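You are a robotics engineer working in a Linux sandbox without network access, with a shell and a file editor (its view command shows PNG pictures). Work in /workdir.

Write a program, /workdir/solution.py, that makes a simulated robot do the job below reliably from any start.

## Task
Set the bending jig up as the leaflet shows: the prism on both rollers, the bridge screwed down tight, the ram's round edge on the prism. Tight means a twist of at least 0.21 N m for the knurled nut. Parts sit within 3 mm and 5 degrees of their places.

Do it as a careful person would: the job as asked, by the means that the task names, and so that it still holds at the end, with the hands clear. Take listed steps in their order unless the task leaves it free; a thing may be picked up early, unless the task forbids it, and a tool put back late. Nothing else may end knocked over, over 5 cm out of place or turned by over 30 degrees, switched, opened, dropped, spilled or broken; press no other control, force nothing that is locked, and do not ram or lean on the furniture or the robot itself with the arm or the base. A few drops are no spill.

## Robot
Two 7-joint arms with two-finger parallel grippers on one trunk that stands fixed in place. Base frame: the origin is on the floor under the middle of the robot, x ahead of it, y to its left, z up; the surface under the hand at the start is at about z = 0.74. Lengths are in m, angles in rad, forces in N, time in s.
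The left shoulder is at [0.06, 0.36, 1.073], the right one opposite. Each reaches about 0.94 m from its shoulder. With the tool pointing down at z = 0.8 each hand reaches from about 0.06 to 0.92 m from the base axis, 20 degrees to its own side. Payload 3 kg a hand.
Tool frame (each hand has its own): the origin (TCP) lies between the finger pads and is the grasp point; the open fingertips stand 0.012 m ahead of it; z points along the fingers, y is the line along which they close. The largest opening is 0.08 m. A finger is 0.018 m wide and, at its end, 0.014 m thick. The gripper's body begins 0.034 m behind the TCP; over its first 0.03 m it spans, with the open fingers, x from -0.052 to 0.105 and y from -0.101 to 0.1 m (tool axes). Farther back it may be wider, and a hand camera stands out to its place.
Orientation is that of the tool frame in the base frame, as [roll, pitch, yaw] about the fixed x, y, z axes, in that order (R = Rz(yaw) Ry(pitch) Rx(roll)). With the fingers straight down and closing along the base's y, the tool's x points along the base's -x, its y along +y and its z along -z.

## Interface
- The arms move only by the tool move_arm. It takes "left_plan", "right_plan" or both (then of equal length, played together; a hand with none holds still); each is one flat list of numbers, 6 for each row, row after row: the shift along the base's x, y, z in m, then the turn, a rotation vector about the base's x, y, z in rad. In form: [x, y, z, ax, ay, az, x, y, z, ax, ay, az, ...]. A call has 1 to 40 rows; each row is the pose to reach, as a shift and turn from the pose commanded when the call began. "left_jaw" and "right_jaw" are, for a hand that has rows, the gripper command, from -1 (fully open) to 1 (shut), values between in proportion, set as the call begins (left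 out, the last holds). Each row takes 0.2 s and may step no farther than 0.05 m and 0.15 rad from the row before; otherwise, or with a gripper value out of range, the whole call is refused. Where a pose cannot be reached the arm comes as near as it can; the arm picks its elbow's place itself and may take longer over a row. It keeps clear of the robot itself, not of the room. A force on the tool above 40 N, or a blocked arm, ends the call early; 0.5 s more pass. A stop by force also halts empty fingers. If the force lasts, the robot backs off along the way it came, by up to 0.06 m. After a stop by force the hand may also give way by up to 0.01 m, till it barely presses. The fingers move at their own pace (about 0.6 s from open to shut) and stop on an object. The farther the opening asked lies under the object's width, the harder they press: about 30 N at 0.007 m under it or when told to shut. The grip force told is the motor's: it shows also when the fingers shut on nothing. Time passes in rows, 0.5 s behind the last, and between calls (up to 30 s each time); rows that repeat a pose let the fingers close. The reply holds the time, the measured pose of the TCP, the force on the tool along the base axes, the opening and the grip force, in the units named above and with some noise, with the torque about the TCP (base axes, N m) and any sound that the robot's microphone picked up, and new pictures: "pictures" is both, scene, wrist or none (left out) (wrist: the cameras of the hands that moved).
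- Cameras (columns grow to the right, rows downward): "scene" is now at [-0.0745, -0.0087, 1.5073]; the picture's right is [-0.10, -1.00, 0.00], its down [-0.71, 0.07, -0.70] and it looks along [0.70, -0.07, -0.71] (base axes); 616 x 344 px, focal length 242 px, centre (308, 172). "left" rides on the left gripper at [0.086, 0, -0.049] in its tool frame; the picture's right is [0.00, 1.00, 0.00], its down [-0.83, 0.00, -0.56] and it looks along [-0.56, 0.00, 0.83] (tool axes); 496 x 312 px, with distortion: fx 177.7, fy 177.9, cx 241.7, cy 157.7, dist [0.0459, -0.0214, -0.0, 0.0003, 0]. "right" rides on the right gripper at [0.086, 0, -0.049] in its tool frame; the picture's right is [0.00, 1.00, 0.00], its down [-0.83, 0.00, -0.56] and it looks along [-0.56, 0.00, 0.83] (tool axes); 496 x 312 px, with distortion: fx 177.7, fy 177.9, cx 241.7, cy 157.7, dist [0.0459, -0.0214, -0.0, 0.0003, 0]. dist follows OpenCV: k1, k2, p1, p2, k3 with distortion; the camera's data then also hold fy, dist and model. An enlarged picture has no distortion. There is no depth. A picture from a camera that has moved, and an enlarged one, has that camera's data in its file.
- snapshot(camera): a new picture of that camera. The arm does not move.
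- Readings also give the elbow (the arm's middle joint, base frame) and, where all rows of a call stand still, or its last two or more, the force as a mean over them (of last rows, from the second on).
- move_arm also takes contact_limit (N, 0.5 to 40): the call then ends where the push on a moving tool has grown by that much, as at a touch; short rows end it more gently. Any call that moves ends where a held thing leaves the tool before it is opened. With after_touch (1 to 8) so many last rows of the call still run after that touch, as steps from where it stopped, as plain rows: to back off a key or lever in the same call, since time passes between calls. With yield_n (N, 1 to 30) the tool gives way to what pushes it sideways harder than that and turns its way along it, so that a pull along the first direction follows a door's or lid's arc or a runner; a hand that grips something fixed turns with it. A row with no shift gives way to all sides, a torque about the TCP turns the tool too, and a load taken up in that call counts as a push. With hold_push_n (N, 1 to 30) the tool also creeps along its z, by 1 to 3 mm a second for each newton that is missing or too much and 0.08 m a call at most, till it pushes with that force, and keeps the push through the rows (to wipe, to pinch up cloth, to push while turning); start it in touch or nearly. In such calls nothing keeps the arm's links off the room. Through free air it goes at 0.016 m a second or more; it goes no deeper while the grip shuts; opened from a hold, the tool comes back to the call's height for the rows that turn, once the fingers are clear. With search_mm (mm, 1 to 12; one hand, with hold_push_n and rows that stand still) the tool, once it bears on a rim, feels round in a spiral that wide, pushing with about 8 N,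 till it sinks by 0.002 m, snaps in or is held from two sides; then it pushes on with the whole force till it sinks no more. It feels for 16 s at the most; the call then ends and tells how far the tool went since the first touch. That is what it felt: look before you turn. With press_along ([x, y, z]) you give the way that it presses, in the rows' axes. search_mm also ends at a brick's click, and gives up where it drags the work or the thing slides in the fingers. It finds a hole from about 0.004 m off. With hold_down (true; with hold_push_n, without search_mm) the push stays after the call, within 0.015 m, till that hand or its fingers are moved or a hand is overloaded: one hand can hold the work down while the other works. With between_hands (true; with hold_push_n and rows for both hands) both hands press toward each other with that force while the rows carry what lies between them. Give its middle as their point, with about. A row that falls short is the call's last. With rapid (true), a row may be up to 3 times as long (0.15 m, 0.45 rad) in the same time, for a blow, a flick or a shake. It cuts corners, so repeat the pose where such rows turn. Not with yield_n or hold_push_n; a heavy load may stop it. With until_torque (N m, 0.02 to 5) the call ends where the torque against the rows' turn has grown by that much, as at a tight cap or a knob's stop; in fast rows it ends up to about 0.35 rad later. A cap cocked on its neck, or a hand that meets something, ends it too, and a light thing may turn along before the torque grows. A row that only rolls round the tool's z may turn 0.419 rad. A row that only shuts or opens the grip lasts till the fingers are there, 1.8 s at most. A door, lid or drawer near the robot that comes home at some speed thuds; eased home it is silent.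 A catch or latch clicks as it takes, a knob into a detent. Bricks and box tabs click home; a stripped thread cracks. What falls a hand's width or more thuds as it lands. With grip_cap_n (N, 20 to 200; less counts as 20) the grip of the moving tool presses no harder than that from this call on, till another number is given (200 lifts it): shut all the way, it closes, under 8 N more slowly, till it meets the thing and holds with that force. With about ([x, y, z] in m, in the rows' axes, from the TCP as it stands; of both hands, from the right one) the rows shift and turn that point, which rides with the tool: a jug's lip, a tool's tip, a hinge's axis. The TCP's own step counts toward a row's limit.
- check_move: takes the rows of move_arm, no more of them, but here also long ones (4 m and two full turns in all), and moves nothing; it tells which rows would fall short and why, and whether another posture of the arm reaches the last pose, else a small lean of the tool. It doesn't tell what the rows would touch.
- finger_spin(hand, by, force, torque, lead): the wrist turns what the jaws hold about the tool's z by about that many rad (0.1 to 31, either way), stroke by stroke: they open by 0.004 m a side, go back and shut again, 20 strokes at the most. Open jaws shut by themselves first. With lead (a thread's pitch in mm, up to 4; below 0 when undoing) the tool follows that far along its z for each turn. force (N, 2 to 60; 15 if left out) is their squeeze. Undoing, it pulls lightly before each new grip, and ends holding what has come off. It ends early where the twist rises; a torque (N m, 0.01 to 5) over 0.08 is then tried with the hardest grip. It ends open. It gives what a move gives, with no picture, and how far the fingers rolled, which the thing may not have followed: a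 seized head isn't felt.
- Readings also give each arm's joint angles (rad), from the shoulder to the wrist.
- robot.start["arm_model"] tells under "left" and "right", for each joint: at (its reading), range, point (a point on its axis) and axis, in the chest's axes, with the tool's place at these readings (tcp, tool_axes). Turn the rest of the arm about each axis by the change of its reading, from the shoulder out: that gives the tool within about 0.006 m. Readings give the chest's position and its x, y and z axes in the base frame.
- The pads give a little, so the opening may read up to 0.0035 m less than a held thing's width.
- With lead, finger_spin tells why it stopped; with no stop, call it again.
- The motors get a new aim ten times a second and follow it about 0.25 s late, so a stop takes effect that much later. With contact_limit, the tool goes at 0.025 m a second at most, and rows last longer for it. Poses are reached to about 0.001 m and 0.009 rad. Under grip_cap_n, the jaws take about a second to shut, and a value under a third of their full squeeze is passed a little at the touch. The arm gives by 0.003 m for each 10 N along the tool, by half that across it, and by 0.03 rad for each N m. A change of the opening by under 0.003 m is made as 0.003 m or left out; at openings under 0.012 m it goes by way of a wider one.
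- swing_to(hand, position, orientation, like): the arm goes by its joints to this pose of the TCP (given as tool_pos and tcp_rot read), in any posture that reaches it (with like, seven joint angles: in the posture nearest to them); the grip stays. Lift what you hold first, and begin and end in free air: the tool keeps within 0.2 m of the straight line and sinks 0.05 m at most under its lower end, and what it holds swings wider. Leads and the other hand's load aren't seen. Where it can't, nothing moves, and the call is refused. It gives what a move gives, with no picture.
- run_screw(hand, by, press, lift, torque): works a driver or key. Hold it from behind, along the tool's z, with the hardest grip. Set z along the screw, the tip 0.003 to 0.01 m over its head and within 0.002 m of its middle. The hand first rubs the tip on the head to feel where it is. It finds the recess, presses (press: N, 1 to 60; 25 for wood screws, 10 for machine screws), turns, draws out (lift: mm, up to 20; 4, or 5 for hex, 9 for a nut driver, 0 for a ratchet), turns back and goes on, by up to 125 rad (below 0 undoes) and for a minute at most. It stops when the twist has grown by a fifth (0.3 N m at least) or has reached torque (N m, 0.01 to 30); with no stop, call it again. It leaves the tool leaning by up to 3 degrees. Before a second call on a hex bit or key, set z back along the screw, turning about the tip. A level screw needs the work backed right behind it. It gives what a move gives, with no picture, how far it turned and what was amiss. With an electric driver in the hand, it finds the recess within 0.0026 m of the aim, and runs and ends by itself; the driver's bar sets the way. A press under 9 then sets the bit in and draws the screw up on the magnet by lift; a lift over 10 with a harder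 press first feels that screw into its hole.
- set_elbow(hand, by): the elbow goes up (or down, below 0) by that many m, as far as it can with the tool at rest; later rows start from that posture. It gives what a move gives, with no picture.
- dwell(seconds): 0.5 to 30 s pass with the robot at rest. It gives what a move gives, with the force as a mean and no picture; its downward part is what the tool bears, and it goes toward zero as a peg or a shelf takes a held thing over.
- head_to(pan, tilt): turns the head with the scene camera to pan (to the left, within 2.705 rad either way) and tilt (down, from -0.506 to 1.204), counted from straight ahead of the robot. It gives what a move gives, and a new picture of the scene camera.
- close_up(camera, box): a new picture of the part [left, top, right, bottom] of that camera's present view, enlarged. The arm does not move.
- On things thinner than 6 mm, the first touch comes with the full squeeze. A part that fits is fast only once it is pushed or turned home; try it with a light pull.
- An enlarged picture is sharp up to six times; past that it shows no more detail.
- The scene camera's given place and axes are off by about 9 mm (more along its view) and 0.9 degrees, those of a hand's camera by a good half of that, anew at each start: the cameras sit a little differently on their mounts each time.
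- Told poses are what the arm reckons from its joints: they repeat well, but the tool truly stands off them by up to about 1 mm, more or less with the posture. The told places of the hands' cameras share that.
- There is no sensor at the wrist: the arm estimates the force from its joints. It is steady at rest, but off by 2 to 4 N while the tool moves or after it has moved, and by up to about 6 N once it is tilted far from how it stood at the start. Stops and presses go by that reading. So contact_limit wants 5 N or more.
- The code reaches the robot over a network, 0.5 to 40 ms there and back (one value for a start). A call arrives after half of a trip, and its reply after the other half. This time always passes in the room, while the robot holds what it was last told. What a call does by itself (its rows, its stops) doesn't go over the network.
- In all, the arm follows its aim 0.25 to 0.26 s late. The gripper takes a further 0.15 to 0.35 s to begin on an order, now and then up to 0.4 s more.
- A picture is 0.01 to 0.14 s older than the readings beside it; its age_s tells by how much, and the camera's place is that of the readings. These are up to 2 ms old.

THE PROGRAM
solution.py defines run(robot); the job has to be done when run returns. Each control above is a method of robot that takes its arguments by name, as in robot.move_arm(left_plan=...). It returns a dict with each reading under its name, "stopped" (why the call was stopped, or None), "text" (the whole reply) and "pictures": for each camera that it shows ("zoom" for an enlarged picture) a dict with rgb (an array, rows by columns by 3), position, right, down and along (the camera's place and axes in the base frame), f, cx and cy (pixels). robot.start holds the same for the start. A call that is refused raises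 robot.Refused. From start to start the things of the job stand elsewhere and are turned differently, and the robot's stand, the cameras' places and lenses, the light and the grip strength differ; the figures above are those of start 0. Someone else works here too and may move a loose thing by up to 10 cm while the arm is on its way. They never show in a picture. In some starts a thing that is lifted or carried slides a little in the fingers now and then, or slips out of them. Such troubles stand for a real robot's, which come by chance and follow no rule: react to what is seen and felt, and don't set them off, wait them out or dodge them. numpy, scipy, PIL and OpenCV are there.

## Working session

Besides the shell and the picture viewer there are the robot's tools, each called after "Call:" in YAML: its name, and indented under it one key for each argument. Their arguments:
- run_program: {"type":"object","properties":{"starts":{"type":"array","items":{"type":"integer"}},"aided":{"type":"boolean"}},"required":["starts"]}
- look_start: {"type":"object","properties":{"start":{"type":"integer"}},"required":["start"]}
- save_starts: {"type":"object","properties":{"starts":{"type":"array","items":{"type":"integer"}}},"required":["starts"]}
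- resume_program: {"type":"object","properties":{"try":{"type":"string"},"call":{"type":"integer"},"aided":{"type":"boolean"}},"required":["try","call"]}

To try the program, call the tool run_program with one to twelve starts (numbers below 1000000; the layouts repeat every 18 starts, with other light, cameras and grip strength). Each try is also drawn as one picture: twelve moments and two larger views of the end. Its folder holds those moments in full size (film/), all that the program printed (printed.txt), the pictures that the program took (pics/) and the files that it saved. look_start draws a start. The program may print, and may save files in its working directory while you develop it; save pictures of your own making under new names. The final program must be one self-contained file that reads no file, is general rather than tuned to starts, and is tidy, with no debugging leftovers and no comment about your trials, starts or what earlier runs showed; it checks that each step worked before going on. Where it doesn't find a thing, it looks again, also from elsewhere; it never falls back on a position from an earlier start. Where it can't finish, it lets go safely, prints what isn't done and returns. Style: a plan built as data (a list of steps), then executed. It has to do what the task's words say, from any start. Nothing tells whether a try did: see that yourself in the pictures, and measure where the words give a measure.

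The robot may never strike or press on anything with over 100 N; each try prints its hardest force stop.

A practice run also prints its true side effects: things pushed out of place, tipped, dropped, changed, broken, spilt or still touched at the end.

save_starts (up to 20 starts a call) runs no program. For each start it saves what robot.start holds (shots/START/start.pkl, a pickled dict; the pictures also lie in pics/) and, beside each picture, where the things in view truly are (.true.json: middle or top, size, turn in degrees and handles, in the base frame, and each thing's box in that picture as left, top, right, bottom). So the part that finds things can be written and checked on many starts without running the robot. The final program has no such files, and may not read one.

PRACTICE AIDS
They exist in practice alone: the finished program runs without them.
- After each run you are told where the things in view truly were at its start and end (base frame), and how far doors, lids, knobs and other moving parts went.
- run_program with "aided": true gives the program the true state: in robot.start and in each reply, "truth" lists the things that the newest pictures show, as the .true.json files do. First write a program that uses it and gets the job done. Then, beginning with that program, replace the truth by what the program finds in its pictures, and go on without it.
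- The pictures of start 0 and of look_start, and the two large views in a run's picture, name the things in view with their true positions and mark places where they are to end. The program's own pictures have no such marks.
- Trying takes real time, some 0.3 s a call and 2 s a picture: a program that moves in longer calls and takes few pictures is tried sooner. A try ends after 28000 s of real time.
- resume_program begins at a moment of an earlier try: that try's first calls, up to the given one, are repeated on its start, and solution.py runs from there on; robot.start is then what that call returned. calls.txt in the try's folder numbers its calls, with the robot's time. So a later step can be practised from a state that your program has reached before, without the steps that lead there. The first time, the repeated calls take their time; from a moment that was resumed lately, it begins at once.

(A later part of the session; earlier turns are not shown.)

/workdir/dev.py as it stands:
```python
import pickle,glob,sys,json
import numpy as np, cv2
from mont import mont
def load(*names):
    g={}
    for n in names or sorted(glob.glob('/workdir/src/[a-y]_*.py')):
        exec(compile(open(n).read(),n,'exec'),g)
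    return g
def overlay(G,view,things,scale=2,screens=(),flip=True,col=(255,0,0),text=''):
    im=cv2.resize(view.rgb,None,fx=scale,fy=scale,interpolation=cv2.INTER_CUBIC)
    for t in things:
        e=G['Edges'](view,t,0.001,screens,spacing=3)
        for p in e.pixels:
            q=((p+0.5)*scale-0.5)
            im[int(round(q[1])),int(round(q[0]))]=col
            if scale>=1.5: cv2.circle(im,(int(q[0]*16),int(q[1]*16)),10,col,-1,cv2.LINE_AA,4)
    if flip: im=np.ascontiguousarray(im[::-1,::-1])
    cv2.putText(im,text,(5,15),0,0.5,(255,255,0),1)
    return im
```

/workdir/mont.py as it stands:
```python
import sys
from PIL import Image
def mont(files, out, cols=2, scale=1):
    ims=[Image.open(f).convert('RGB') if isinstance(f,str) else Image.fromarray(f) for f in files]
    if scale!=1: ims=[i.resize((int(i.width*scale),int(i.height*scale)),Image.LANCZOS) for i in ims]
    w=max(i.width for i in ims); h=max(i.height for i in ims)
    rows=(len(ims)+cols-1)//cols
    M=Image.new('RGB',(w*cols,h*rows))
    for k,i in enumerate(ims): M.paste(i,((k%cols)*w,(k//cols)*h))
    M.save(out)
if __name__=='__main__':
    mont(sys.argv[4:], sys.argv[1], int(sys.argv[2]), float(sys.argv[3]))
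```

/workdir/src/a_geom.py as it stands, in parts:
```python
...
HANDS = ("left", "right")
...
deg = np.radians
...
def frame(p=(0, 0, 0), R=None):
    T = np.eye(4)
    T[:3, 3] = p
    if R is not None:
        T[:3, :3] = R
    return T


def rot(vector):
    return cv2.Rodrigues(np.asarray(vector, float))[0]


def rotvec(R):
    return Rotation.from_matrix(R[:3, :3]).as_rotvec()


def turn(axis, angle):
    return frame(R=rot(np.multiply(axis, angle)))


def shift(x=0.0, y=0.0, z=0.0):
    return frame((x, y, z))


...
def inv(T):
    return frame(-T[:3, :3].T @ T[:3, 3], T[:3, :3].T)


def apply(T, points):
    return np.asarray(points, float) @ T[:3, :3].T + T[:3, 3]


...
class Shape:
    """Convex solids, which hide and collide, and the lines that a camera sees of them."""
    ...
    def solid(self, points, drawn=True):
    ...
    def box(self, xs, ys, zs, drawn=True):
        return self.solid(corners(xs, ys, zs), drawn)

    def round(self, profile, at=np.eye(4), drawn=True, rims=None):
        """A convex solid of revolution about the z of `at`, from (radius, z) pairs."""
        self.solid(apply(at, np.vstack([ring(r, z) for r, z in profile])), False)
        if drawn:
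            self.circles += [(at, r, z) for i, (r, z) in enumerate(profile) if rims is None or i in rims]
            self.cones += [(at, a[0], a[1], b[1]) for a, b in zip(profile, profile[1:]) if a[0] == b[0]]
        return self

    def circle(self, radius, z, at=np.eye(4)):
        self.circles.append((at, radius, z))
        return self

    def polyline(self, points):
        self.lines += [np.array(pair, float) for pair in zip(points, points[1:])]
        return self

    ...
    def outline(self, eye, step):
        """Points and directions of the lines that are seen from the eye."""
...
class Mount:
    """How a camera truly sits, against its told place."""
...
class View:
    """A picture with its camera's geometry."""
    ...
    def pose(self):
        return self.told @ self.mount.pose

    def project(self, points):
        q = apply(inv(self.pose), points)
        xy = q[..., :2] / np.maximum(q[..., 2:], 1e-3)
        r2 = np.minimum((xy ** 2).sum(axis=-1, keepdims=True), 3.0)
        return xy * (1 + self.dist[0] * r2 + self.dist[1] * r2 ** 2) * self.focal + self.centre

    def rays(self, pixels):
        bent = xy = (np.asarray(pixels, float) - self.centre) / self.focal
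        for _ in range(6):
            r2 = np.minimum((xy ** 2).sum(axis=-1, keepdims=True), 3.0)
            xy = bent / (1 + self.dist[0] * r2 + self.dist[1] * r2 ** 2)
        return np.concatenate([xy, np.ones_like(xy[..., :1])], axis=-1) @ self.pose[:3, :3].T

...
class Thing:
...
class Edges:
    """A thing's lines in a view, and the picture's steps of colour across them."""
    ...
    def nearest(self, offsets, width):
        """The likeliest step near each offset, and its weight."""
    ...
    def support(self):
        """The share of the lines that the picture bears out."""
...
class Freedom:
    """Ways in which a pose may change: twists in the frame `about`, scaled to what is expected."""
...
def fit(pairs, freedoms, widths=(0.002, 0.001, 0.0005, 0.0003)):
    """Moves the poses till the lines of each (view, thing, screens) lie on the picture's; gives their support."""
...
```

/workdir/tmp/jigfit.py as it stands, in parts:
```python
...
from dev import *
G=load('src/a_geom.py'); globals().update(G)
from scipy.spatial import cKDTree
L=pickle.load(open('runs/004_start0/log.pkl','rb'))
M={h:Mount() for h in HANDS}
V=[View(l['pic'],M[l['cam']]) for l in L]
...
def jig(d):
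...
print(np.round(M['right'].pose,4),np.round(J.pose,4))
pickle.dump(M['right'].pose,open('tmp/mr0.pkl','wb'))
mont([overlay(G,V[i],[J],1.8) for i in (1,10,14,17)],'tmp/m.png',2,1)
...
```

View /workdir/tmp/m.png

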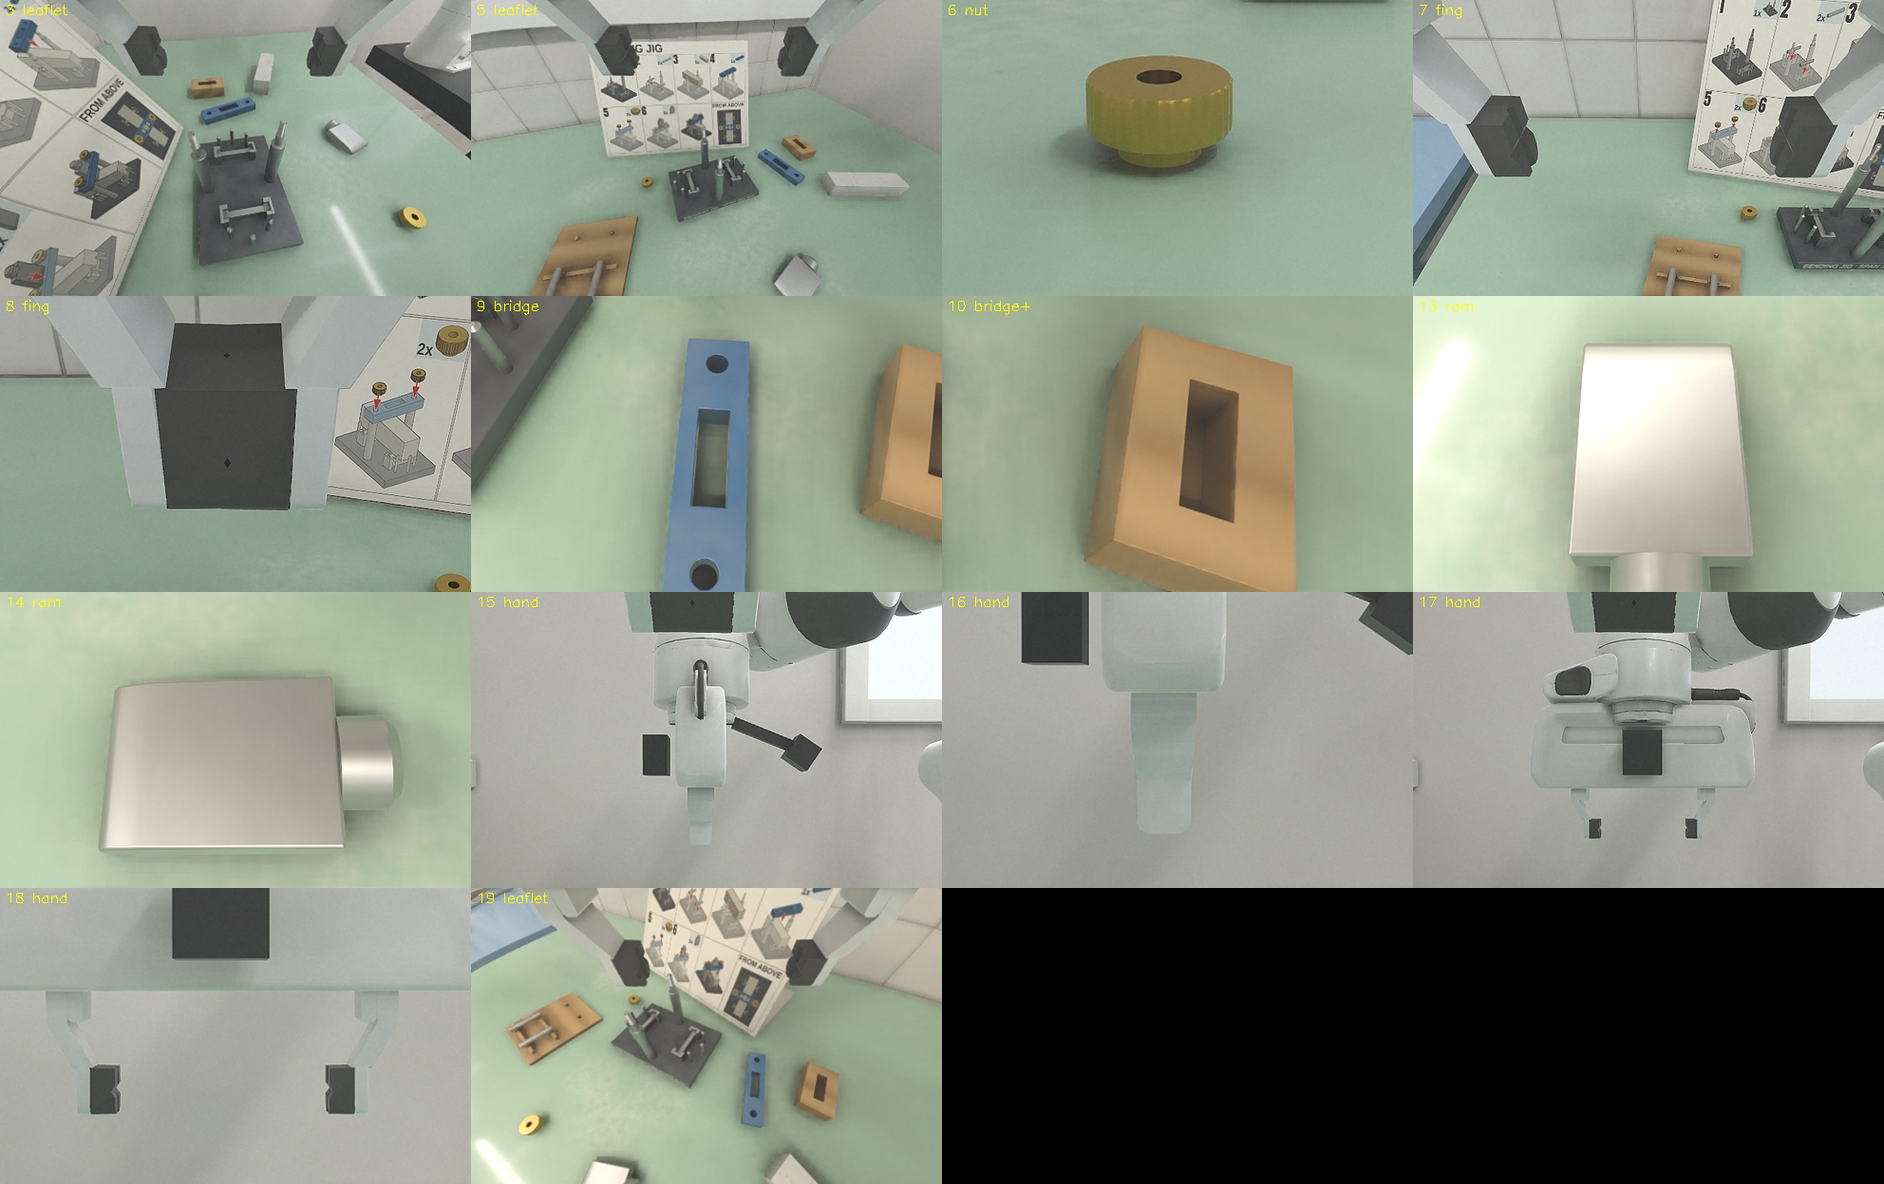

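```bash
cd /workdir; cat >> dev.py <<'EOF'
from scipy.spatial import cKDTree
def dimfit(G,build,D,keys,T,V,F,widths=(.001,.001,.0007,.0005,.0003,.0003),extra=None):
    g=type('g',(),G); mk=lambda d:build(type('d',(),d))
    T.shape=mk(D)
    for wd in widths:
        s=g.fit([(v,T,()) for v in V],F,(wd,wd)) if F else None
        obs=[]
        for v in V:
            e=g.Edges(v,T,3*wd,spacing=5)
            if not len(e.points): continue
            w,wt=e.nearest(np.zeros(len(e.points)),max(.8,wd/e.scale)); obs.append((v,e,w,wt))
        def res(shape):
            out=[]
            for v,e,w,wt in obs:
                eye=g.apply(g.inv(T.pose),v.pose[:3,3]); sol=shape.solids; shape.solids=[]
                P,W=shape.outline(eye,0.0003); shape.solids=sol; tree=cKDTree(P)
                if not hasattr(e,'T0'): e.T0=W[tree.query(e.points)[1]]
                _,idx=tree.query(e.points,k=6)
                idx=idx[np.arange(len(idx)),(np.abs((W[idx]*e.T0[:,None]).sum(2))>0.9).argmax(1)]
                q=P[idx]+W[idx]*((e.points-P[idx])*W[idx]).sum(1,keepdims=True)
                out.append(((v.project(g.apply(T.pose,q))-e.pixels)*e.normals).sum(1))
            return np.concatenate(out)
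        r0=res(T.shape); Jm=np.column_stack([(res(mk({**D,k:D[k]+1e-4}))-r0)/1e-4 for k in keys])
        w=np.concatenate([o[2] for o in obs]); wt=np.concatenate([o[3] for o in obs])
        dx=np.linalg.solve((Jm.T*wt)@Jm+1e6*np.eye(len(keys)),(Jm.T*wt)@(w-r0))
        for k,x in zip(keys,dx): D[k]+=x
        T.shape=mk(D)
    print(T.kind,{k:round(float(x)*1000,2) for k,x in D.items()},np.round([g.Edges(v,T,.001).support() for v in V],2),np.round(T.place,4),np.round(np.degrees(g.Rotation.from_matrix(T.pose[:3,:3]).as_euler('xyz')),2))
EOF
cat > tmp/parts.py <<'EOF'
import sys; sys.path.insert(0,'.')
from dev import *
G=load('src/a_geom.py'); globals().update(G)
L4=pickle.load(open('runs/004_start0/log.pkl','rb')); L5=pickle.load(open('runs/005_start0/log.pkl','rb'))
M={h:Mount() for h in HANDS}; M['right'].pose=pickle.load(open('tmp/mr0.pkl','rb'))
A=[View(l['pic'],M[l['cam']]) for l in L4]; B=[View(l['pic'],M[l['cam']]) for l in L5]
src=open('tmp/jigfit.py').read(); exec(src[src.index('def jig'):src.index('J=Thing')])
D={'px': 95.0, 'py': 65.0, 'pz': 16, 'post': 48, 'pr': 8.9, 'sh': 104.3, 'sr': 5, 'sz': 121.3, 'tr': 4.0, 'top': 140.0, 'tc': 2.1, 'ttop': 3.01, 'span': 50., 'rib': 4.0, 'ribz': 34.0, 'sy0': 24, 'sy1': 30.8, 'sy2': 34., 'sx': 11, 'sin': 5.63, 'stop': 42., 'pinx': 72., 'piny': 24., 'pine': 84., 'pinr': 3.0, 'pinz': 54.2, 'pinc': 1.6, 'pint': 1.2}
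J=Thing('jig',jig({k:v/1000 for k,v in D.items()}),shift(0.7582,-0.0103,0.74)@turn(Z,-np.pi/2))
F=[Freedom(M['left'],[.006]*3+[.012]*3),Freedom(M['right'],[.006]*3+[.012]*3),Freedom(J,[.001,.001,.0001,0,0,.002])]
print(np.round(fit([(v,J,()) for v in (B[0],B[1],B[2],B[4],A[0],A[5],A[8],A[13],A[16])],F,(.005,.004,.003,.002,.002,.001,.001,.0005,.0003)),2))
print(np.round(M['left'].pose,4),np.round(M['right'].pose,4),J.place)
pickle.dump({h:M[h].pose for h in HANDS},open('tmp/m0.pkl','wb'))
ims=[]
def rect(x,y,z): return [(-x,-y,z),(x,-y,z),(x,y,z),(-x,y,z),(-x,-y,z)]
def go(kind,build,D,pose,V,fixed=(),sp=[.002,.002,.0003,0,0,.02],show=(0,1),about=None):
    T=Thing(kind,build(type('d',(),D)),pose); F=[Freedom(T,sp,about)]
    fit([(v,T,()) for v in V],F,(.003,.002))
    dimfit(G,build,D,[k for k in D if k not in fixed],T,V,F)
    ims.extend(overlay(G,V[i],[T],1.3) for i in show); return T
go('bridge',lambda d:Shape().box((-d.x,d.x),(-d.y,d.y),(0,d.z)).polyline(rect(d.sx,d.sy,d.z)).circle(d.r,d.z,shift(y=d.h)).circle(d.r,d.z,shift(y=-d.h)),dict(x=.016,y=.063,z=.018,sx=.009,sy=.023,r=.0058,h=.048),shift(.751,-.205,.74)@turn(Z,deg(106)),[B[9],B[11],A[21],A[23]],show=(0,))
go('holder',lambda d:Shape().box((-d.x,d.x),(-d.y,d.y),(0,d.z)).polyline(rect(d.sx,d.sy,d.z)).polyline(rect(d.sx,d.sy,d.f)),dict(x=.025,y=.04,z=.028,sx=.0095,sy=.0235,f=.005),shift(.793,-.3,.74)@turn(Z,deg(-90)),[B[10],B[12],A[22],A[24]],show=(0,2))
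go('nut',lambda d:Shape().round([(d.r,d.c),(d.r,d.z)]).round([(d.cr,0),(d.cr,d.c)]).circle(d.h,d.z),dict(r=.014,c=.005,z=.015,cr=.008,h=.0043),shift(.53,.081,.74),[B[6],A[28],A[29]],sp=[.002,.002,.0003,0,0,0],show=(0,))
def ram(d):
    prof=[(d.t,d.top),(d.t,d.tap)]+[(d.r*np.cos(a),d.r-d.r*np.sin(a)) for a in np.linspace(0.2,np.pi/2,5)]
    P=[(k*x,j*d.w,z) for x,z in prof for k in(-1,1) for j in(-1,1)]
    return Shape().solid(P).round([(d.hr,d.top),(d.hr,d.hc),(d.ht,d.len)])
T=go('ram',ram,dict(t=.008,top=.062,tap=.012,r=.005,w=.022,hr=.012,hc=.074,ht=.0095,len=.077),shift(.535,-.081,.75)@turn(Z,deg(-71))@turn(Y,deg(85))@shift(z=-.0385),[B[14],A[26],A[25],B[13],A[27]],fixed=('len',),sp=[.002,.002,.001,.02,.02,.02],about=shift(.535,-.081,.75))
def board(d):
    s=Shape().box((-d.x,d.x),(-d.y,d.y),(0,d.z))
    for y in(d.y1,d.y2): s.box((-d.rx,d.rx),(y-d.rw,y+d.rw),(d.z,d.rz))
    for k in(-1,1):
        s.round([(d.pr,d.z),(d.pr,d.pz)],shift(k*d.px,d.py))
        s.round([(.005,-.03),(.005,.03)],shift(k*d.ro,d.roy,d.roz)@turn(X,np.pi/2))
    return s
go('board',board,dict(x=.07,y=.075,z=.008,y1=-.056,y2=-.014,rx=.055,rw=.003,rz=.016,pr=.003,pz=.016,px=.03,py=.045,ro=.0305,roy=-.035,roz=.021),shift(.675,.245,.74)@turn(Z,deg(-101)),[A[30],A[32],A[34],A[31],A[33],A[35]],fixed=('x','y'),show=(0,2,4))
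mont(ims,'tmp/m.png',3,1)
EOF
time python3 tmp/parts.py
```

```text
[0.81 0.79 0.85 0.82 0.76 0.79 0.8  0.76 0.71]
[[ 1.000e+00  1.000e-04 -1.800e-03 -2.200e-03]
 [-1.000e-04  1.000e+00 -9.900e-03 -4.300e-03]
 [ 1.800e-03  9.900e-03  9.999e-01  2.700e-03]
 [ 0.000e+00  0.000e+00  0.000e+00  1.000e+00]] [[ 1.     -0.0085 -0.005   0.003 ]
 [ 0.0085  1.      0.0052  0.0061]
 [ 0.005  -0.0052  1.      0.0012]
 [ 0.      0.      0.      1.    ]] [ 0.75827577 -0.01066786  0.74000346]
bridge {'x': 15.85, 'y': 63.04, 'z': 17.7, 'sx': 7.81, 'sy': 22.45, 'r': 5.4, 'h': 48.03} [0.28 0.57 0.28 0.85] [ 0.7507 -0.2046  0.74  ] [  0.     0.   106.05]
holder {'x': 24.95, 'y': 39.92, 'z': 27.67, 'sx': 7.89, 'sy': 22.84, 'f': 5.0} [0.43 0.53 0.62 0.85] [ 0.7931 -0.3001  0.7399] [  0.     0.   -89.54]
nut {'r': 13.68, 'c': 5.32, 'z': 14.96, 'cr': 8.77, 'h': 4.21} [0.84 0.96 0.93] [0.5302 0.0798 0.7398] [0. 0. 0.]
ram {'t': 7.55, 'top': 61.97, 'tap': 11.98, 'r': 5.03, 'w': 21.67, 'hr': 12.15, 'hc': 74.2, 'ht': 9.62, 'len': 77.0} [0.92 0.7  0.84 0.37 0.09] [ 0.5238 -0.0456  0.7447] [ -4.6   84.42 -75.24]
board {'x': 70.0, 'y': 75.0, 'z': 7.27, 'y1': -56.97, 'y2': -12.86, 'rx': 55.19, 'rw': 2.95, 'rz': 15.29, 'pr': 3.24, 'pz': 14.55, 'px': 30.1, 'py': 45.3, 'ro': 30.75, 'roy': -35.0, 'roz': 20.74} [0.94 0.93 0.89 0.96 0.88 0.97] [0.6749 0.2447 0.7397] [   0.      0.   -101.03]
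real	0m9.952s
user	0m12.944s
sys	0m0.591s
```

View /workdir/tmp/m.png

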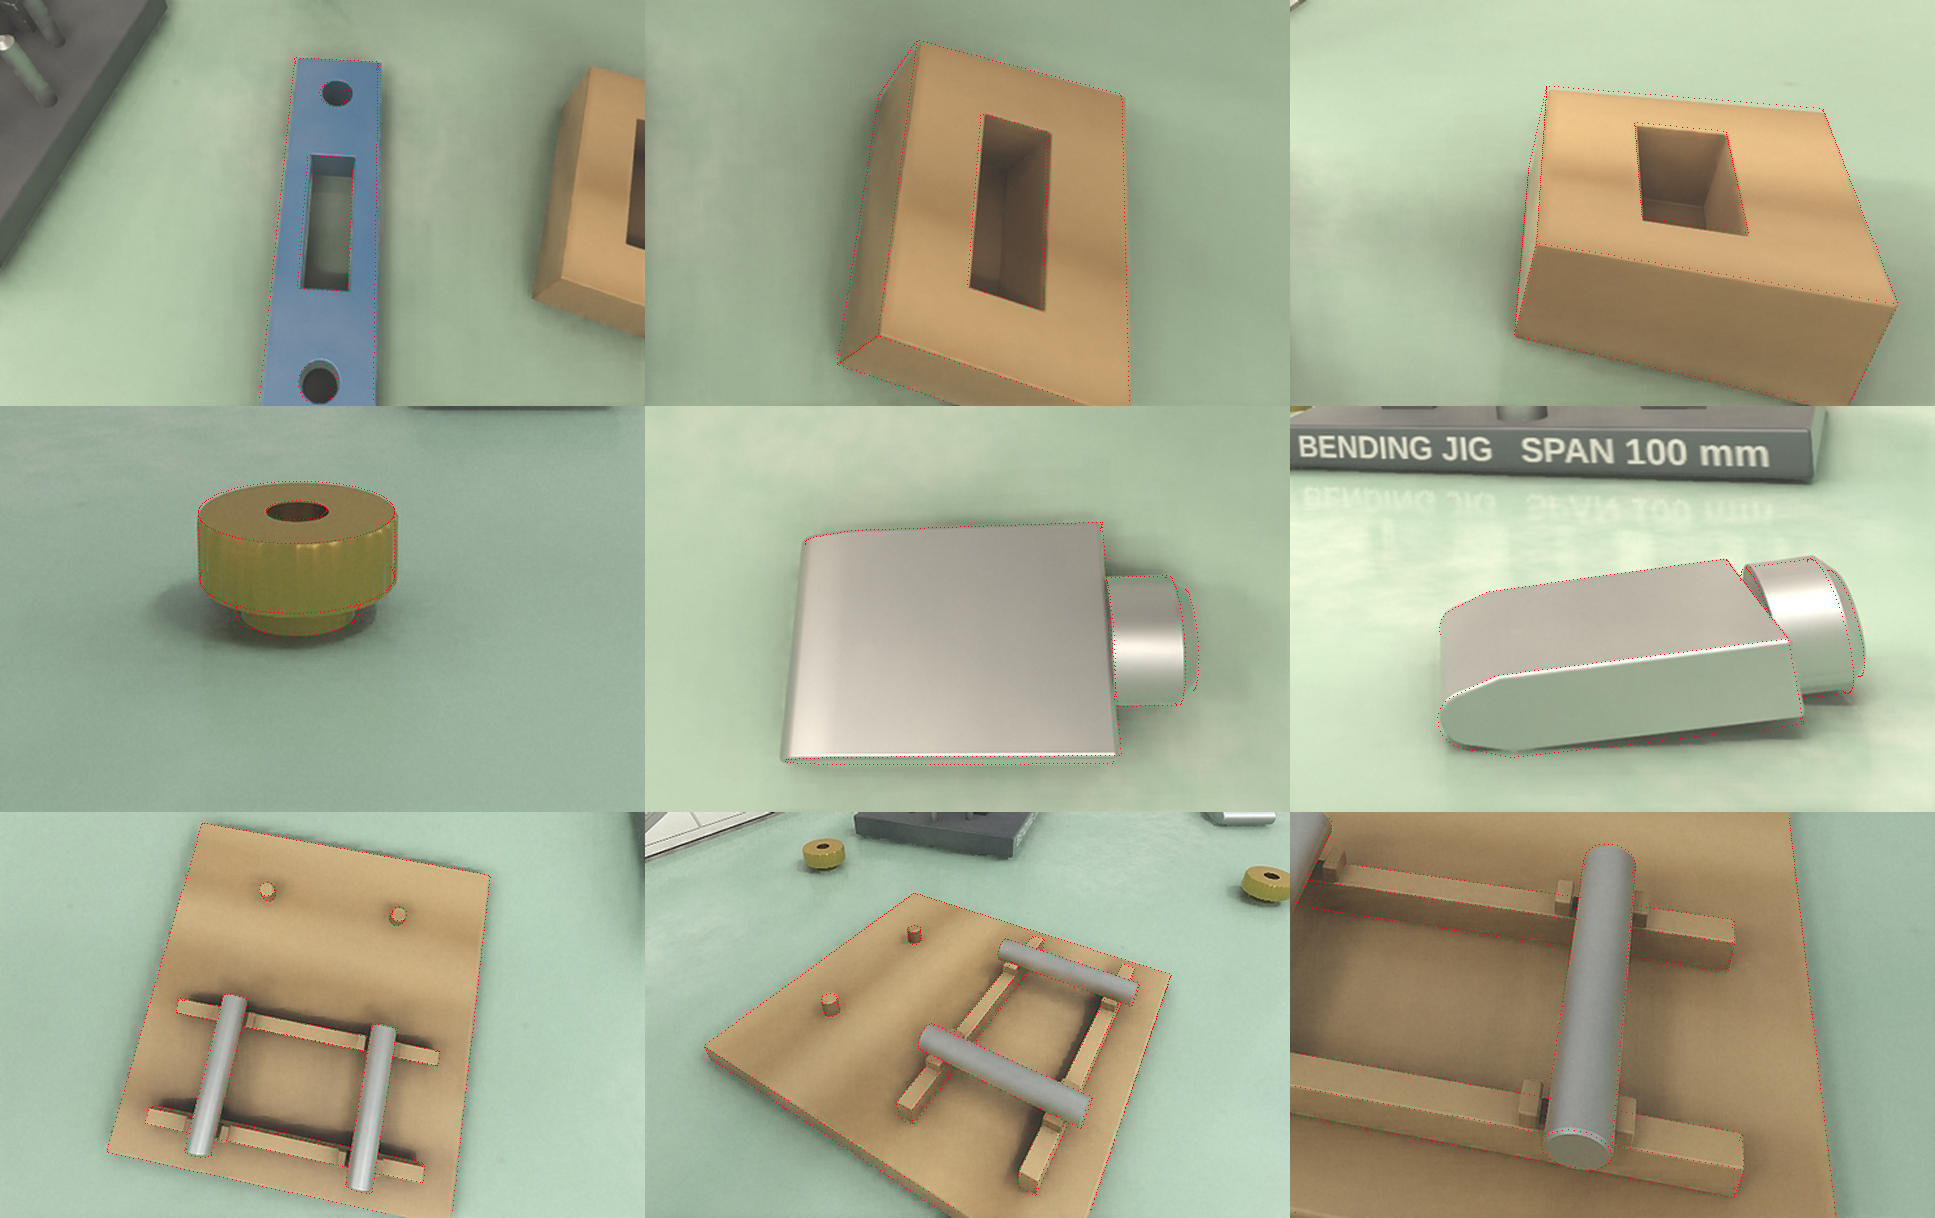

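```bash
cd /workdir; cat > tmp/fing.py <<'EOF'
import sys; sys.path.insert(0,'.')
from dev import *
G=load('src/a_geom.py'); globals().update(G)
L4=pickle.load(open('runs/004_start0/log.pkl','rb')); L5=pickle.load(open('runs/005_start0/log.pkl','rb'))
M={h:Mount() for h in HANDS}
for h,p in pickle.load(open('tmp/m0.pkl','rb')).items(): M[h].pose=p
A=[View(l['pic'],M[l['cam']]) for l in L4]; B=[View(l['pic'],M[l['cam']]) for l in L5]
def onplane(v,T,uv,axis,val):
    d=T[:3,:3].T@v.rays([495-uv[0],311-uv[1]]); e=apply(inv(T),v.pose[:3,3]); return np.round(1000*(e+d*(val-e[axis])/d[axis]),1)
b=lambda x,y,c,r:((x-471*c)/.95,(y-296*r)/.95)
T=frame(*L5[15]['poses']['right'])
for n,p,val in [('boxlo',(643,775),.016),('boxhi',(669,735),.016),('cam0',(805,734),.012),('cam1',(822,749),.012),('cam2',(800,771),.012),('cam3',(781,757),.012),('stalk',(732,720),0),('l7',(654,700),0),('l7',(749,700),0),('l7top',(654,640),0),('fl',(667,720),0),('body',(676,700),0.09),('body',(726,700),.09)]:
    print(n,onplane(B[15],T,b(*p,1,2),1,val))
for n,p,val in [('bodylo',(1103,685),.095),('bodylo',(1226,685),.095),('fbase',(1131,692),.065),('fbase',(1196,692),.065),('ftip',(1138,833),.054),('ftip',(1191,833),.054)]:
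    print(n,onplane(B[16],T,b(*p,2,2),1,val))
T=frame(*L5[17]['poses']['right'])
for n,p,val in [('body',(1532,770),-.015),('body',(1755,770),-.015),('bodytop',(1545,705),-.015),('knob',(1543,680),0),('knobtop',(1600,655),-.01),('cable',(1755,698),0),('box',(1623,774),-.052),('box',(1662,731),-.052)]:
    print(n,onplane(B[17],T,b(*p,3,2),0,val))
for n,p,val in [('padin',(120,1113),-.0087),('padout',(90,1113),-.0087),('fout',(78,1113),-.0087),('padtop',(90,1066),-.0087),('fout',(78,1066),-.0087),('elbow',(46,1020),-.0105),('base',(46,992),-.0105),('basein',(90,992),-.0105),('basein',(90,1020),-.0105),('padin',(326,1113),-.0087),('bodylo',(200,990),-.016)]:
    print(n,onplane(B[18],T,b(*p,0,3),0,val))
def pads(gap):
    def mk(d):
        s=Shape()
        if gap==0: s.polyline([(d.x,-d.y,d.z0),(d.x,d.y,d.z0),(d.x,d.y,d.z1),(d.x,-d.y,d.z1),(d.x,-d.y,d.z0),(d.xb,-d.y,d.z0),(d.xb,d.y,d.z0),(d.x,d.y,d.z0)])
        else:
            for k in(-1,1):
                y=k*(d.y+gap/2); s.polyline([(d.x,k*(gap/2+.002),d.z1),(d.x,y,d.z1),(d.x,y,d.z0),(d.x,k*(gap/2+.002),d.z0)])
        return s
    return mk
ims=[]
for v,l,gap in ((A[44],L4[44],0),(B[8],L5[8],0),(A[41],L4[41],.08),(B[7],L5[7],.08)):
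    print(l['gap'])
    D=dict(x=.0087,xb=-.0087,y=.0086,z0=-.005,z1=.012)
    T=Thing('pad',None,frame(*l['poses'][l['cam']]))
    T.shape=pads(gap)(type('d',(),D))
    f=Freedom(T,[.002,.002,.002,0,0,0]); fit([(v,T,())],[f],(.002,.001,.0005)); print(np.round(f.value@f.twists*1000,2))
    dimfit(G,pads(gap),D,['xb','y','z0','z1'],T,[v],[f]); print(np.round(f.value@f.twists*1000,2))
    ims.append(overlay(G,v,[T],1.6))
mont(ims,'tmp/m.png',2,1)
EOF
time python3 tmp/fing.py
```

```text
boxlo [-51.8  16.  -44.6]
boxhi [-28.5  16.  -80. ]
cam0 [ 93.2  12.  -81.3]
cam1 [108.6  12.  -67.9]
cam2 [ 89.   12.  -48.2]
cam3 [ 71.8  12.  -60.8]
stalk [ 28.4   0.  -95.8]
l7 [ -43.6    0.  -114.1]
l7 [  44.1    0.  -114.1]
l7top [ -43.3    0.  -168.7]
fl [-31.7   0.  -95.8]
body [-17.3  90.  -95.6]
body [ 18.1  90.  -95.5]
bodylo [-17.4  95.  -36.1]
bodylo [ 17.9  95.  -36. ]
fbase [-10.6  65.  -34. ]
fbase [ 10.  65. -34.]
ftip [-8.8 54.  12.4]
ftip [ 8.6 54.  12.5]
body [-15.  -99.4 -50.4]
body [-15.   99.6 -49.9]
bodytop [ -15.   -87.  -107.9]
knob [   0.   -92.3 -133.6]
knobtop [ -10.   -38.5 -153.1]
cable [   0.   102.9 -116.6]
box [-52.  -15.9 -45.5]
box [-52.   15.4 -79.8]
padin [ -8.7 -38.9  11.6]
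padout [ -8.7 -50.1  11.6]
fout [ -8.7 -54.6  11.6]
padtop [ -8.7 -50.   -6. ]
fout [ -8.7 -54.5  -6. ]
elbow [-10.5 -65.9 -23.3]
base [-10.5 -65.8 -33.7]
basein [-10.5 -49.5 -33.6]
basein [-10.5 -49.6 -23.3]
padin [-8.7 38.1 11.8]
bodylo [-16.   -8.6 -34.3]
{'left': 0.08, 'right': 0.0}
[-3.63 -1.4   0.76  0.    0.    0.  ]
pad {'x': 8.7, 'xb': -8.73, 'y': 8.4, 'z0': -5.02, 'z1': 12.0} [0.65] [ 0.4464 -0.0468  1.0213] [171.31  26.99 -88.58]
[-2.3  -1.34  0.09  0.    0.    0.  ]
{'left': 0.0, 'right': 0.08}
[-4.03 -0.56  1.49  0.    0.    0.  ]
pad {'x': 8.7, 'xb': -9.3, 'y': 8.67, 'z0': -4.6, 'z1': 11.56} [0.75] [0.5033 0.2994 1.049 ] [ 179.79    0.   -179.91]
[-3.37 -0.56  1.14  0.    0.    0.  ]
{'left': 0.08, 'right': 0.08}
[-0.16 -1.27 -2.63  0.    0.    0.  ]
pad {'x': 8.7, 'xb': -8.7, 'y': 8.8, 'z0': -4.69, 'z1': 10.46} [0.92] [ 0.4466 -0.0492  1.0219] [171.31  26.99 -88.52]
[-0.36 -1.29 -1.45  0.    0.    0.  ]
{'left': 0.08, 'right': 0.08}
[ 1.18 -1.11 -2.43  0.    0.    0.  ]
pad {'x': 8.7, 'xb': -8.7, 'y': 8.92, 'z0': -3.98, 'z1': 11.26} [1.] [0.4984 0.2986 1.0516] [-1.7974e+02 -1.1000e-01 -1.7991e+02]
[ 0.79 -1.1  -1.58  0.    0.    0.  ]
real	0m1.869s
user	0m1.699s
sys	0m0.253s
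```

View /workdir/tmp/m.png

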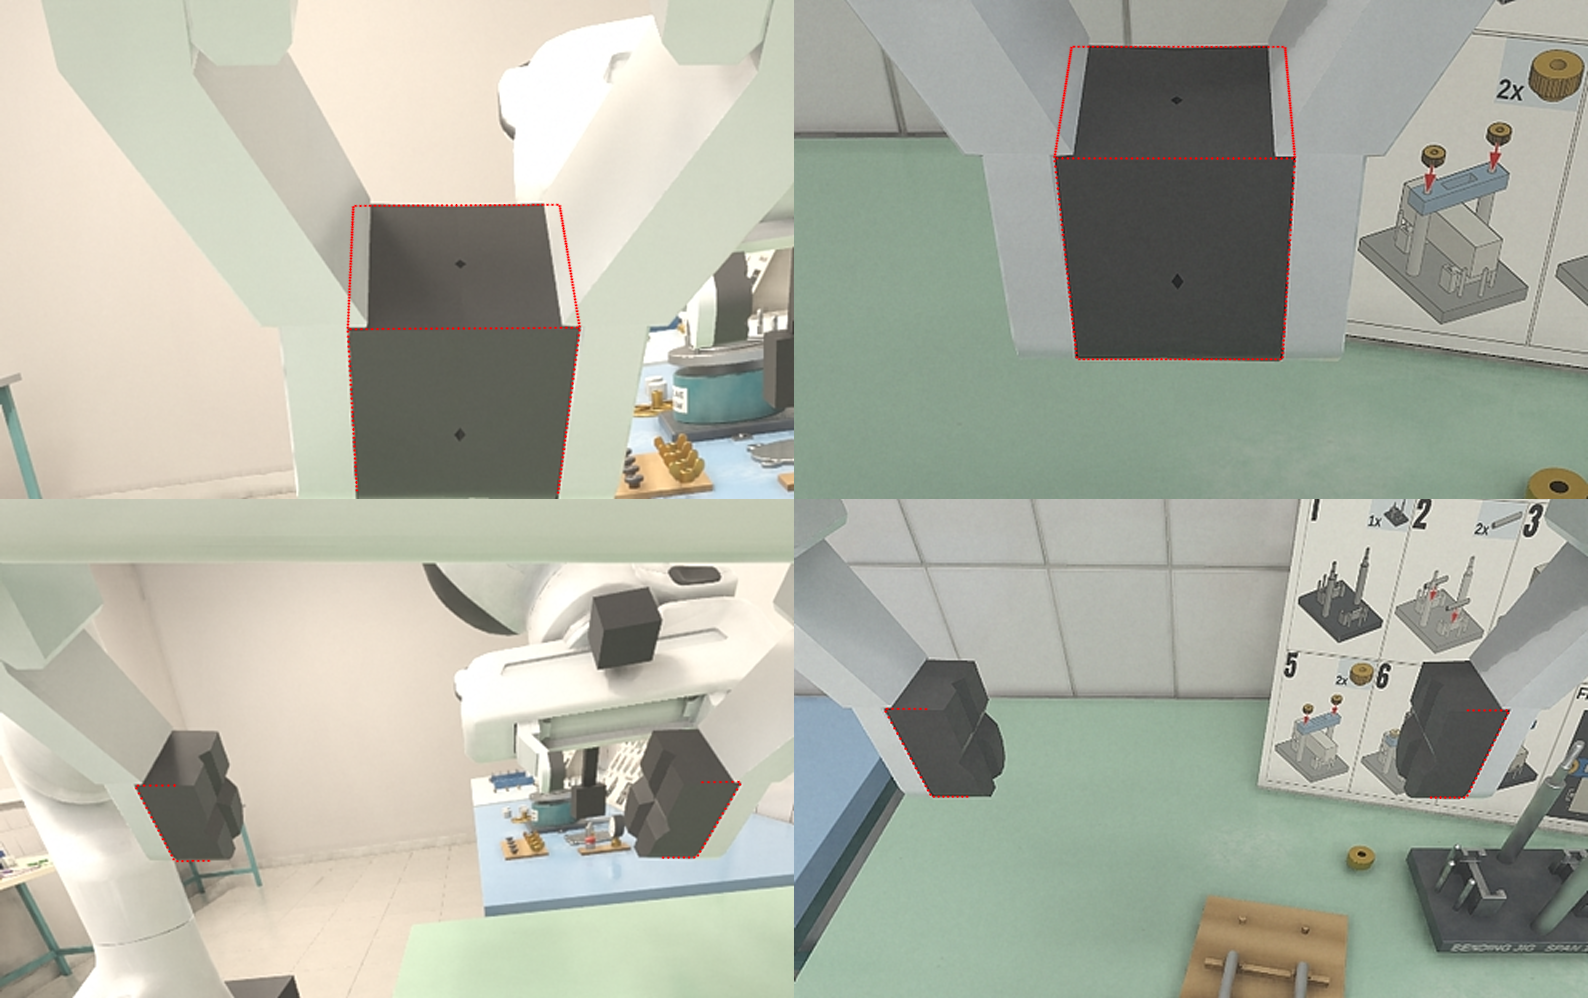

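```bash
cd /workdir; cat > tmp/fing2.py <<'EOF'
import sys; sys.path.insert(0,'.')
from dev import *
G=load('src/a_geom.py'); globals().update(G)
L4=pickle.load(open('runs/004_start0/log.pkl','rb')); L5=pickle.load(open('runs/005_start0/log.pkl','rb'))
NOM=frame((0.086,0,-0.0485),rot(Y*-0.5975)@rot(Z*np.pi/2)); print(np.round(NOM,4))
for L in (L4,L5):
  for h in HANDS:
    seen=[]
    for l in L:
        if l['cam']!=h or any(np.allclose(l['poses'][h][0],s,atol=2e-3) for s in seen): continue
        seen.append(l['poses'][h][0])
        T=frame(*l['poses'][h]); C=View(l['pic'],Mount()).told@inv(NOM)
        print(h,np.round(T[:3,3],2),np.round((C[:3,3]-T[:3,3])*1000,1),np.round(rotvec(C@inv(T))*1000,1))
src=open('tmp/jigfit.py').read(); exec(src[src.index('def jig'):src.index('J=Thing')])
D={'px': 95.0, 'py': 65.0, 'pz': 16, 'post': 48, 'pr': 8.9, 'sh': 104.3, 'sr': 5, 'sz': 121.3, 'tr': 4.0, 'top': 140.0, 'tc': 2.1, 'ttop': 3.01, 'span': 50., 'rib': 4.0, 'ribz': 34.0, 'sy0': 24, 'sy1': 30.8, 'sy2': 34., 'sx': 11, 'sin': 5.63, 'stop': 42., 'pinx': 72., 'piny': 24., 'pine': 84., 'pinr': 3.0, 'pinz': 54.2, 'pinc': 1.6, 'pint': 1.2}
JS=jig({k:v/1000 for k,v in D.items()})
def pads(gap):
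    def mk(d):
        s=Shape()
        if gap==0: s.polyline([(d.x,-d.y,d.z0),(d.x,d.y,d.z0),(d.x,d.y,d.z1),(d.x,-d.y,d.z1),(d.x,-d.y,d.z0)]).polyline([(d.xb,-d.y,d.z0),(d.xb,d.y,d.z0)])
        else:
            for k in(-1,1):
                y=k*(d.y+gap/2); s.polyline([(d.x,k*(gap/2+.002),d.z1),(d.x,y,d.z1),(d.x,y,d.z0),(d.x,k*(gap/2+.002),d.z0)]).polyline([(d.xb,k*(gap/2+.002),d.z0),(d.xb,k*(gap/2+.008),d.z0)])
        return s
    return mk
for mode in ('cam','tool','mix'):
    M={h:Mount() for h in HANDS}
    for h,p in pickle.load(open('tmp/m0.pkl','rb')).items(): M[h].pose=p
    def mk(l):
        v=View(l['pic'],M[l['cam']]); T=frame(*l['poses'][l['cam']])
        if mode=='tool': v.told=T@NOM
        if mode=='mix': v.told=frame(T[:3,3],(v.told@inv(NOM))[:3,:3])@NOM
        return v
    V=[mk(l) for l in (L5[0],L5[1],L5[2],L5[4],L4[0],L4[5],L4[8],L4[13],L4[16],L4[19])]
    J=Thing('jig',JS,shift(0.7582,-0.0103,0.74)@turn(Z,-np.pi/2))
    F=[Freedom(M['left'],[.006]*3+[.012]*3),Freedom(M['right'],[.006]*3+[.012]*3),Freedom(J,[.001,.001,.0005,0,0,.002])]
    print(mode,np.round(fit([(v,J,()) for v in V],F,(.002,.001,.001,.0005,.0003)),2),np.round(J.place,4))
    o=[]
    for v in V:
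        K=Thing('j',JS,J.pose.copy()); f=Freedom(K,[.001]*3+[.002]*3,about=J.pose@shift(z=.07)); fit([(v,K,())],[f],(.0008,.0004,.0003)); o.append((f.value@f.twists)[:3]*1000)
    print(np.round(np.linalg.norm(o,axis=1),2))
    for l,gap in ((L4[44],0),(L4[41],.08),(L5[8],0),(L5[7],.08)):
        v=View(l['pic'],M[l['cam']]); v.told=NOM
        T=Thing('pad',pads(gap)(type('d',(),dict(x=.0087,xb=-.0087,y=.0090,z0=-.0055,z1=.012))),np.eye(4))
        f=Freedom(T,[.002,.002,.002,0,0,0]); s=fit([(v,T,())],[f],(.002,.001,.0005,.0003)); print(l['cam'],gap,np.round(f.value@f.twists*1000,2)[:3],np.round(s,2))
EOF
time python3 tmp/fing2.py
```

```text
[[ 0.     -0.8267 -0.5626  0.086 ]
 [ 1.      0.      0.      0.    ]
 [ 0.     -0.5626  0.8267 -0.0485]
 [ 0.      0.      0.      1.    ]]
left [0.58 0.08 0.82] [-0.1 -1.1 -0.6] [ 1.2  0.2 -1.5]
left [0.53 0.09 0.84] [-0.5 -0.9 -0.3] [-0.2 -0.  -0.8]
left [0.72 0.25 0.87] [-0.3 -1.1 -0.6] [ 1.  -0.4 -0.3]
left [0.63 0.25 0.88] [-0.3 -1.3 -0.4] [ 1.2  0.  -0.9]
left [0.66 0.29 0.88] [-0.3 -0.8 -0.6] [ 0.8  0.5 -0.6]
left [0.55 0.2  1.  ] [-0.7 -0.8 -0.5] [ 0.3 -0.1 -1.2]
right [ 0.72 -0.01  0.97] [ 0.3  0.7 -0.1] [ 0.9 -0.2 -0.1]
right [ 0.76 -0.01  0.97] [ 0.5  0.5 -0.2] [0.9 1.  0.1]
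right [ 0.7  -0.04  0.97] [ 0.3 -0.   0.1] [ 0.1 -0.4 -1.3]
right [ 0.71 -0.12  0.96] [ 0.4  0.2 -0.2] [ 1.1 -0.5 -1.5]
right [ 0.59 -0.01  0.95] [ 0.1  0.4 -0.2] [0.1 0.1 0. ]
right [ 0.61 -0.01  0.95] [ 0.2  0.5 -0.1] [ 1.1 -0.6  1.2]
right [ 0.61 -0.2   0.91] [ 0.2  0.1 -0.4] [ 0.5 -0.4  0.2]
right [ 0.6  -0.21  0.91] [0.4 0.4 0. ] [-0.4 -0.1  0. ]
right [ 0.48 -0.08  0.87] [0.2 0.6 0.1] [ 0.6 -0.7 -0.5]
right [ 0.4  -0.09  0.87] [ 0.2  0.5 -0.5] [-0.3 -1.  -1.1]
right [ 0.43 -0.1   0.88] [ 0.5  0.1 -0.2] [ 0.8 -1.  -1.3]
right [ 0.45 -0.05  1.02] [ 0.2  0.5 -0.4] [ 0.2 -0.  -0.8]
left [ 0.72 -0.01  0.97] [-0.3 -1.1 -0.5] [-0.5  0.3 -1. ]
left [0.75 0.   0.97] [-0.5 -1.3 -0.7] [ 0.3 -0.2  0.2]
left [0.76 0.02 0.97] [-0.4 -1.  -0.5] [ 0.3 -0.9 -1.4]
left [0.61 0.05 1.07] [-0.3 -0.9 -0.9] [-0.6 -0.5 -1.2]
left [0.5  0.17 0.85] [-0.4 -1.  -0.5] [ 0.6  0.5 -1.1]
left [0.5  0.3  1.05] [-0.2 -1.2 -0.5] [-1.4 -1.  -0.6]
left [0.55 0.25 1.08] [-0.3 -0.8 -0.6] [ 0.7 -0.8 -0.9]
right [ 0.76 -0.2   0.88] [ 0.3  0.1 -0.2] [ 0.5 -0.4 -0.9]
right [ 0.75 -0.19  0.88] [ 0.3  0.8 -0.3] [-0.2 -0.1  0.5]
right [ 0.52 -0.04  0.83] [ 0.6  0.4 -0.4] [-0.4 -0.6  0.4]
right [ 0.57 -0.07  0.83] [ 0.3  0.4 -0. ] [ 0.4 -0.2 -0.3]
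right [ 0.7  -0.15  1.  ] [ 0.5  0.5 -0.2] [ 0.3 -0.6 -1.8]
cam [0.82 0.8  0.85 0.83 0.76 0.79 0.81 0.75 0.71 0.79] [ 0.7582 -0.0107  0.7401]
[0.35 0.26 0.28 0.26 0.2  0.3  0.24 0.66 0.47 0.28]
right 0 [-6.11 -1.28  2.28] [0.76]
right 0.08 [-0.43 -0.93 -0.57] [0.77]
left 0 [-6.62  0.36  2.25] [0.79]
left 0.08 [ 0.38  0.08 -0.44] [0.9]
tool [0.76 0.77 0.59 0.79 0.76 0.76 0.8  0.8  0.8  0.8 ] [ 0.7574 -0.0108  0.7401]
[0.36 0.55 1.68 0.19 0.4  0.5  0.44 0.32 0.33 0.27]
right 0 [-5.67 -0.87  2.11] [0.76]
right 0.08 [ 0.12 -0.48 -0.75] [0.75]
left 0 [-6.02 -0.96  2.79] [0.79]
left 0.08 [ 0.98 -1.26  0.1 ] [0.9]
mix [0.77 0.78 0.64 0.8  0.75 0.79 0.8  0.8  0.73 0.8 ] [ 0.7577 -0.0106  0.7403]
[0.35 0.36 1.35 0.23 0.38 0.4  0.45 0.27 0.48 0.29]
right 0 [-5.97 -0.94  1.92] [0.76]
right 0.08 [-0.21 -0.54 -0.9 ] [0.75]
left 0 [-6.69 -0.95  2.55] [0.8]
left 0.08 [ 0.3  -1.22 -0.16] [0.9]
real	0m7.375s
user	0m13.193s
sys	0m0.524s
```

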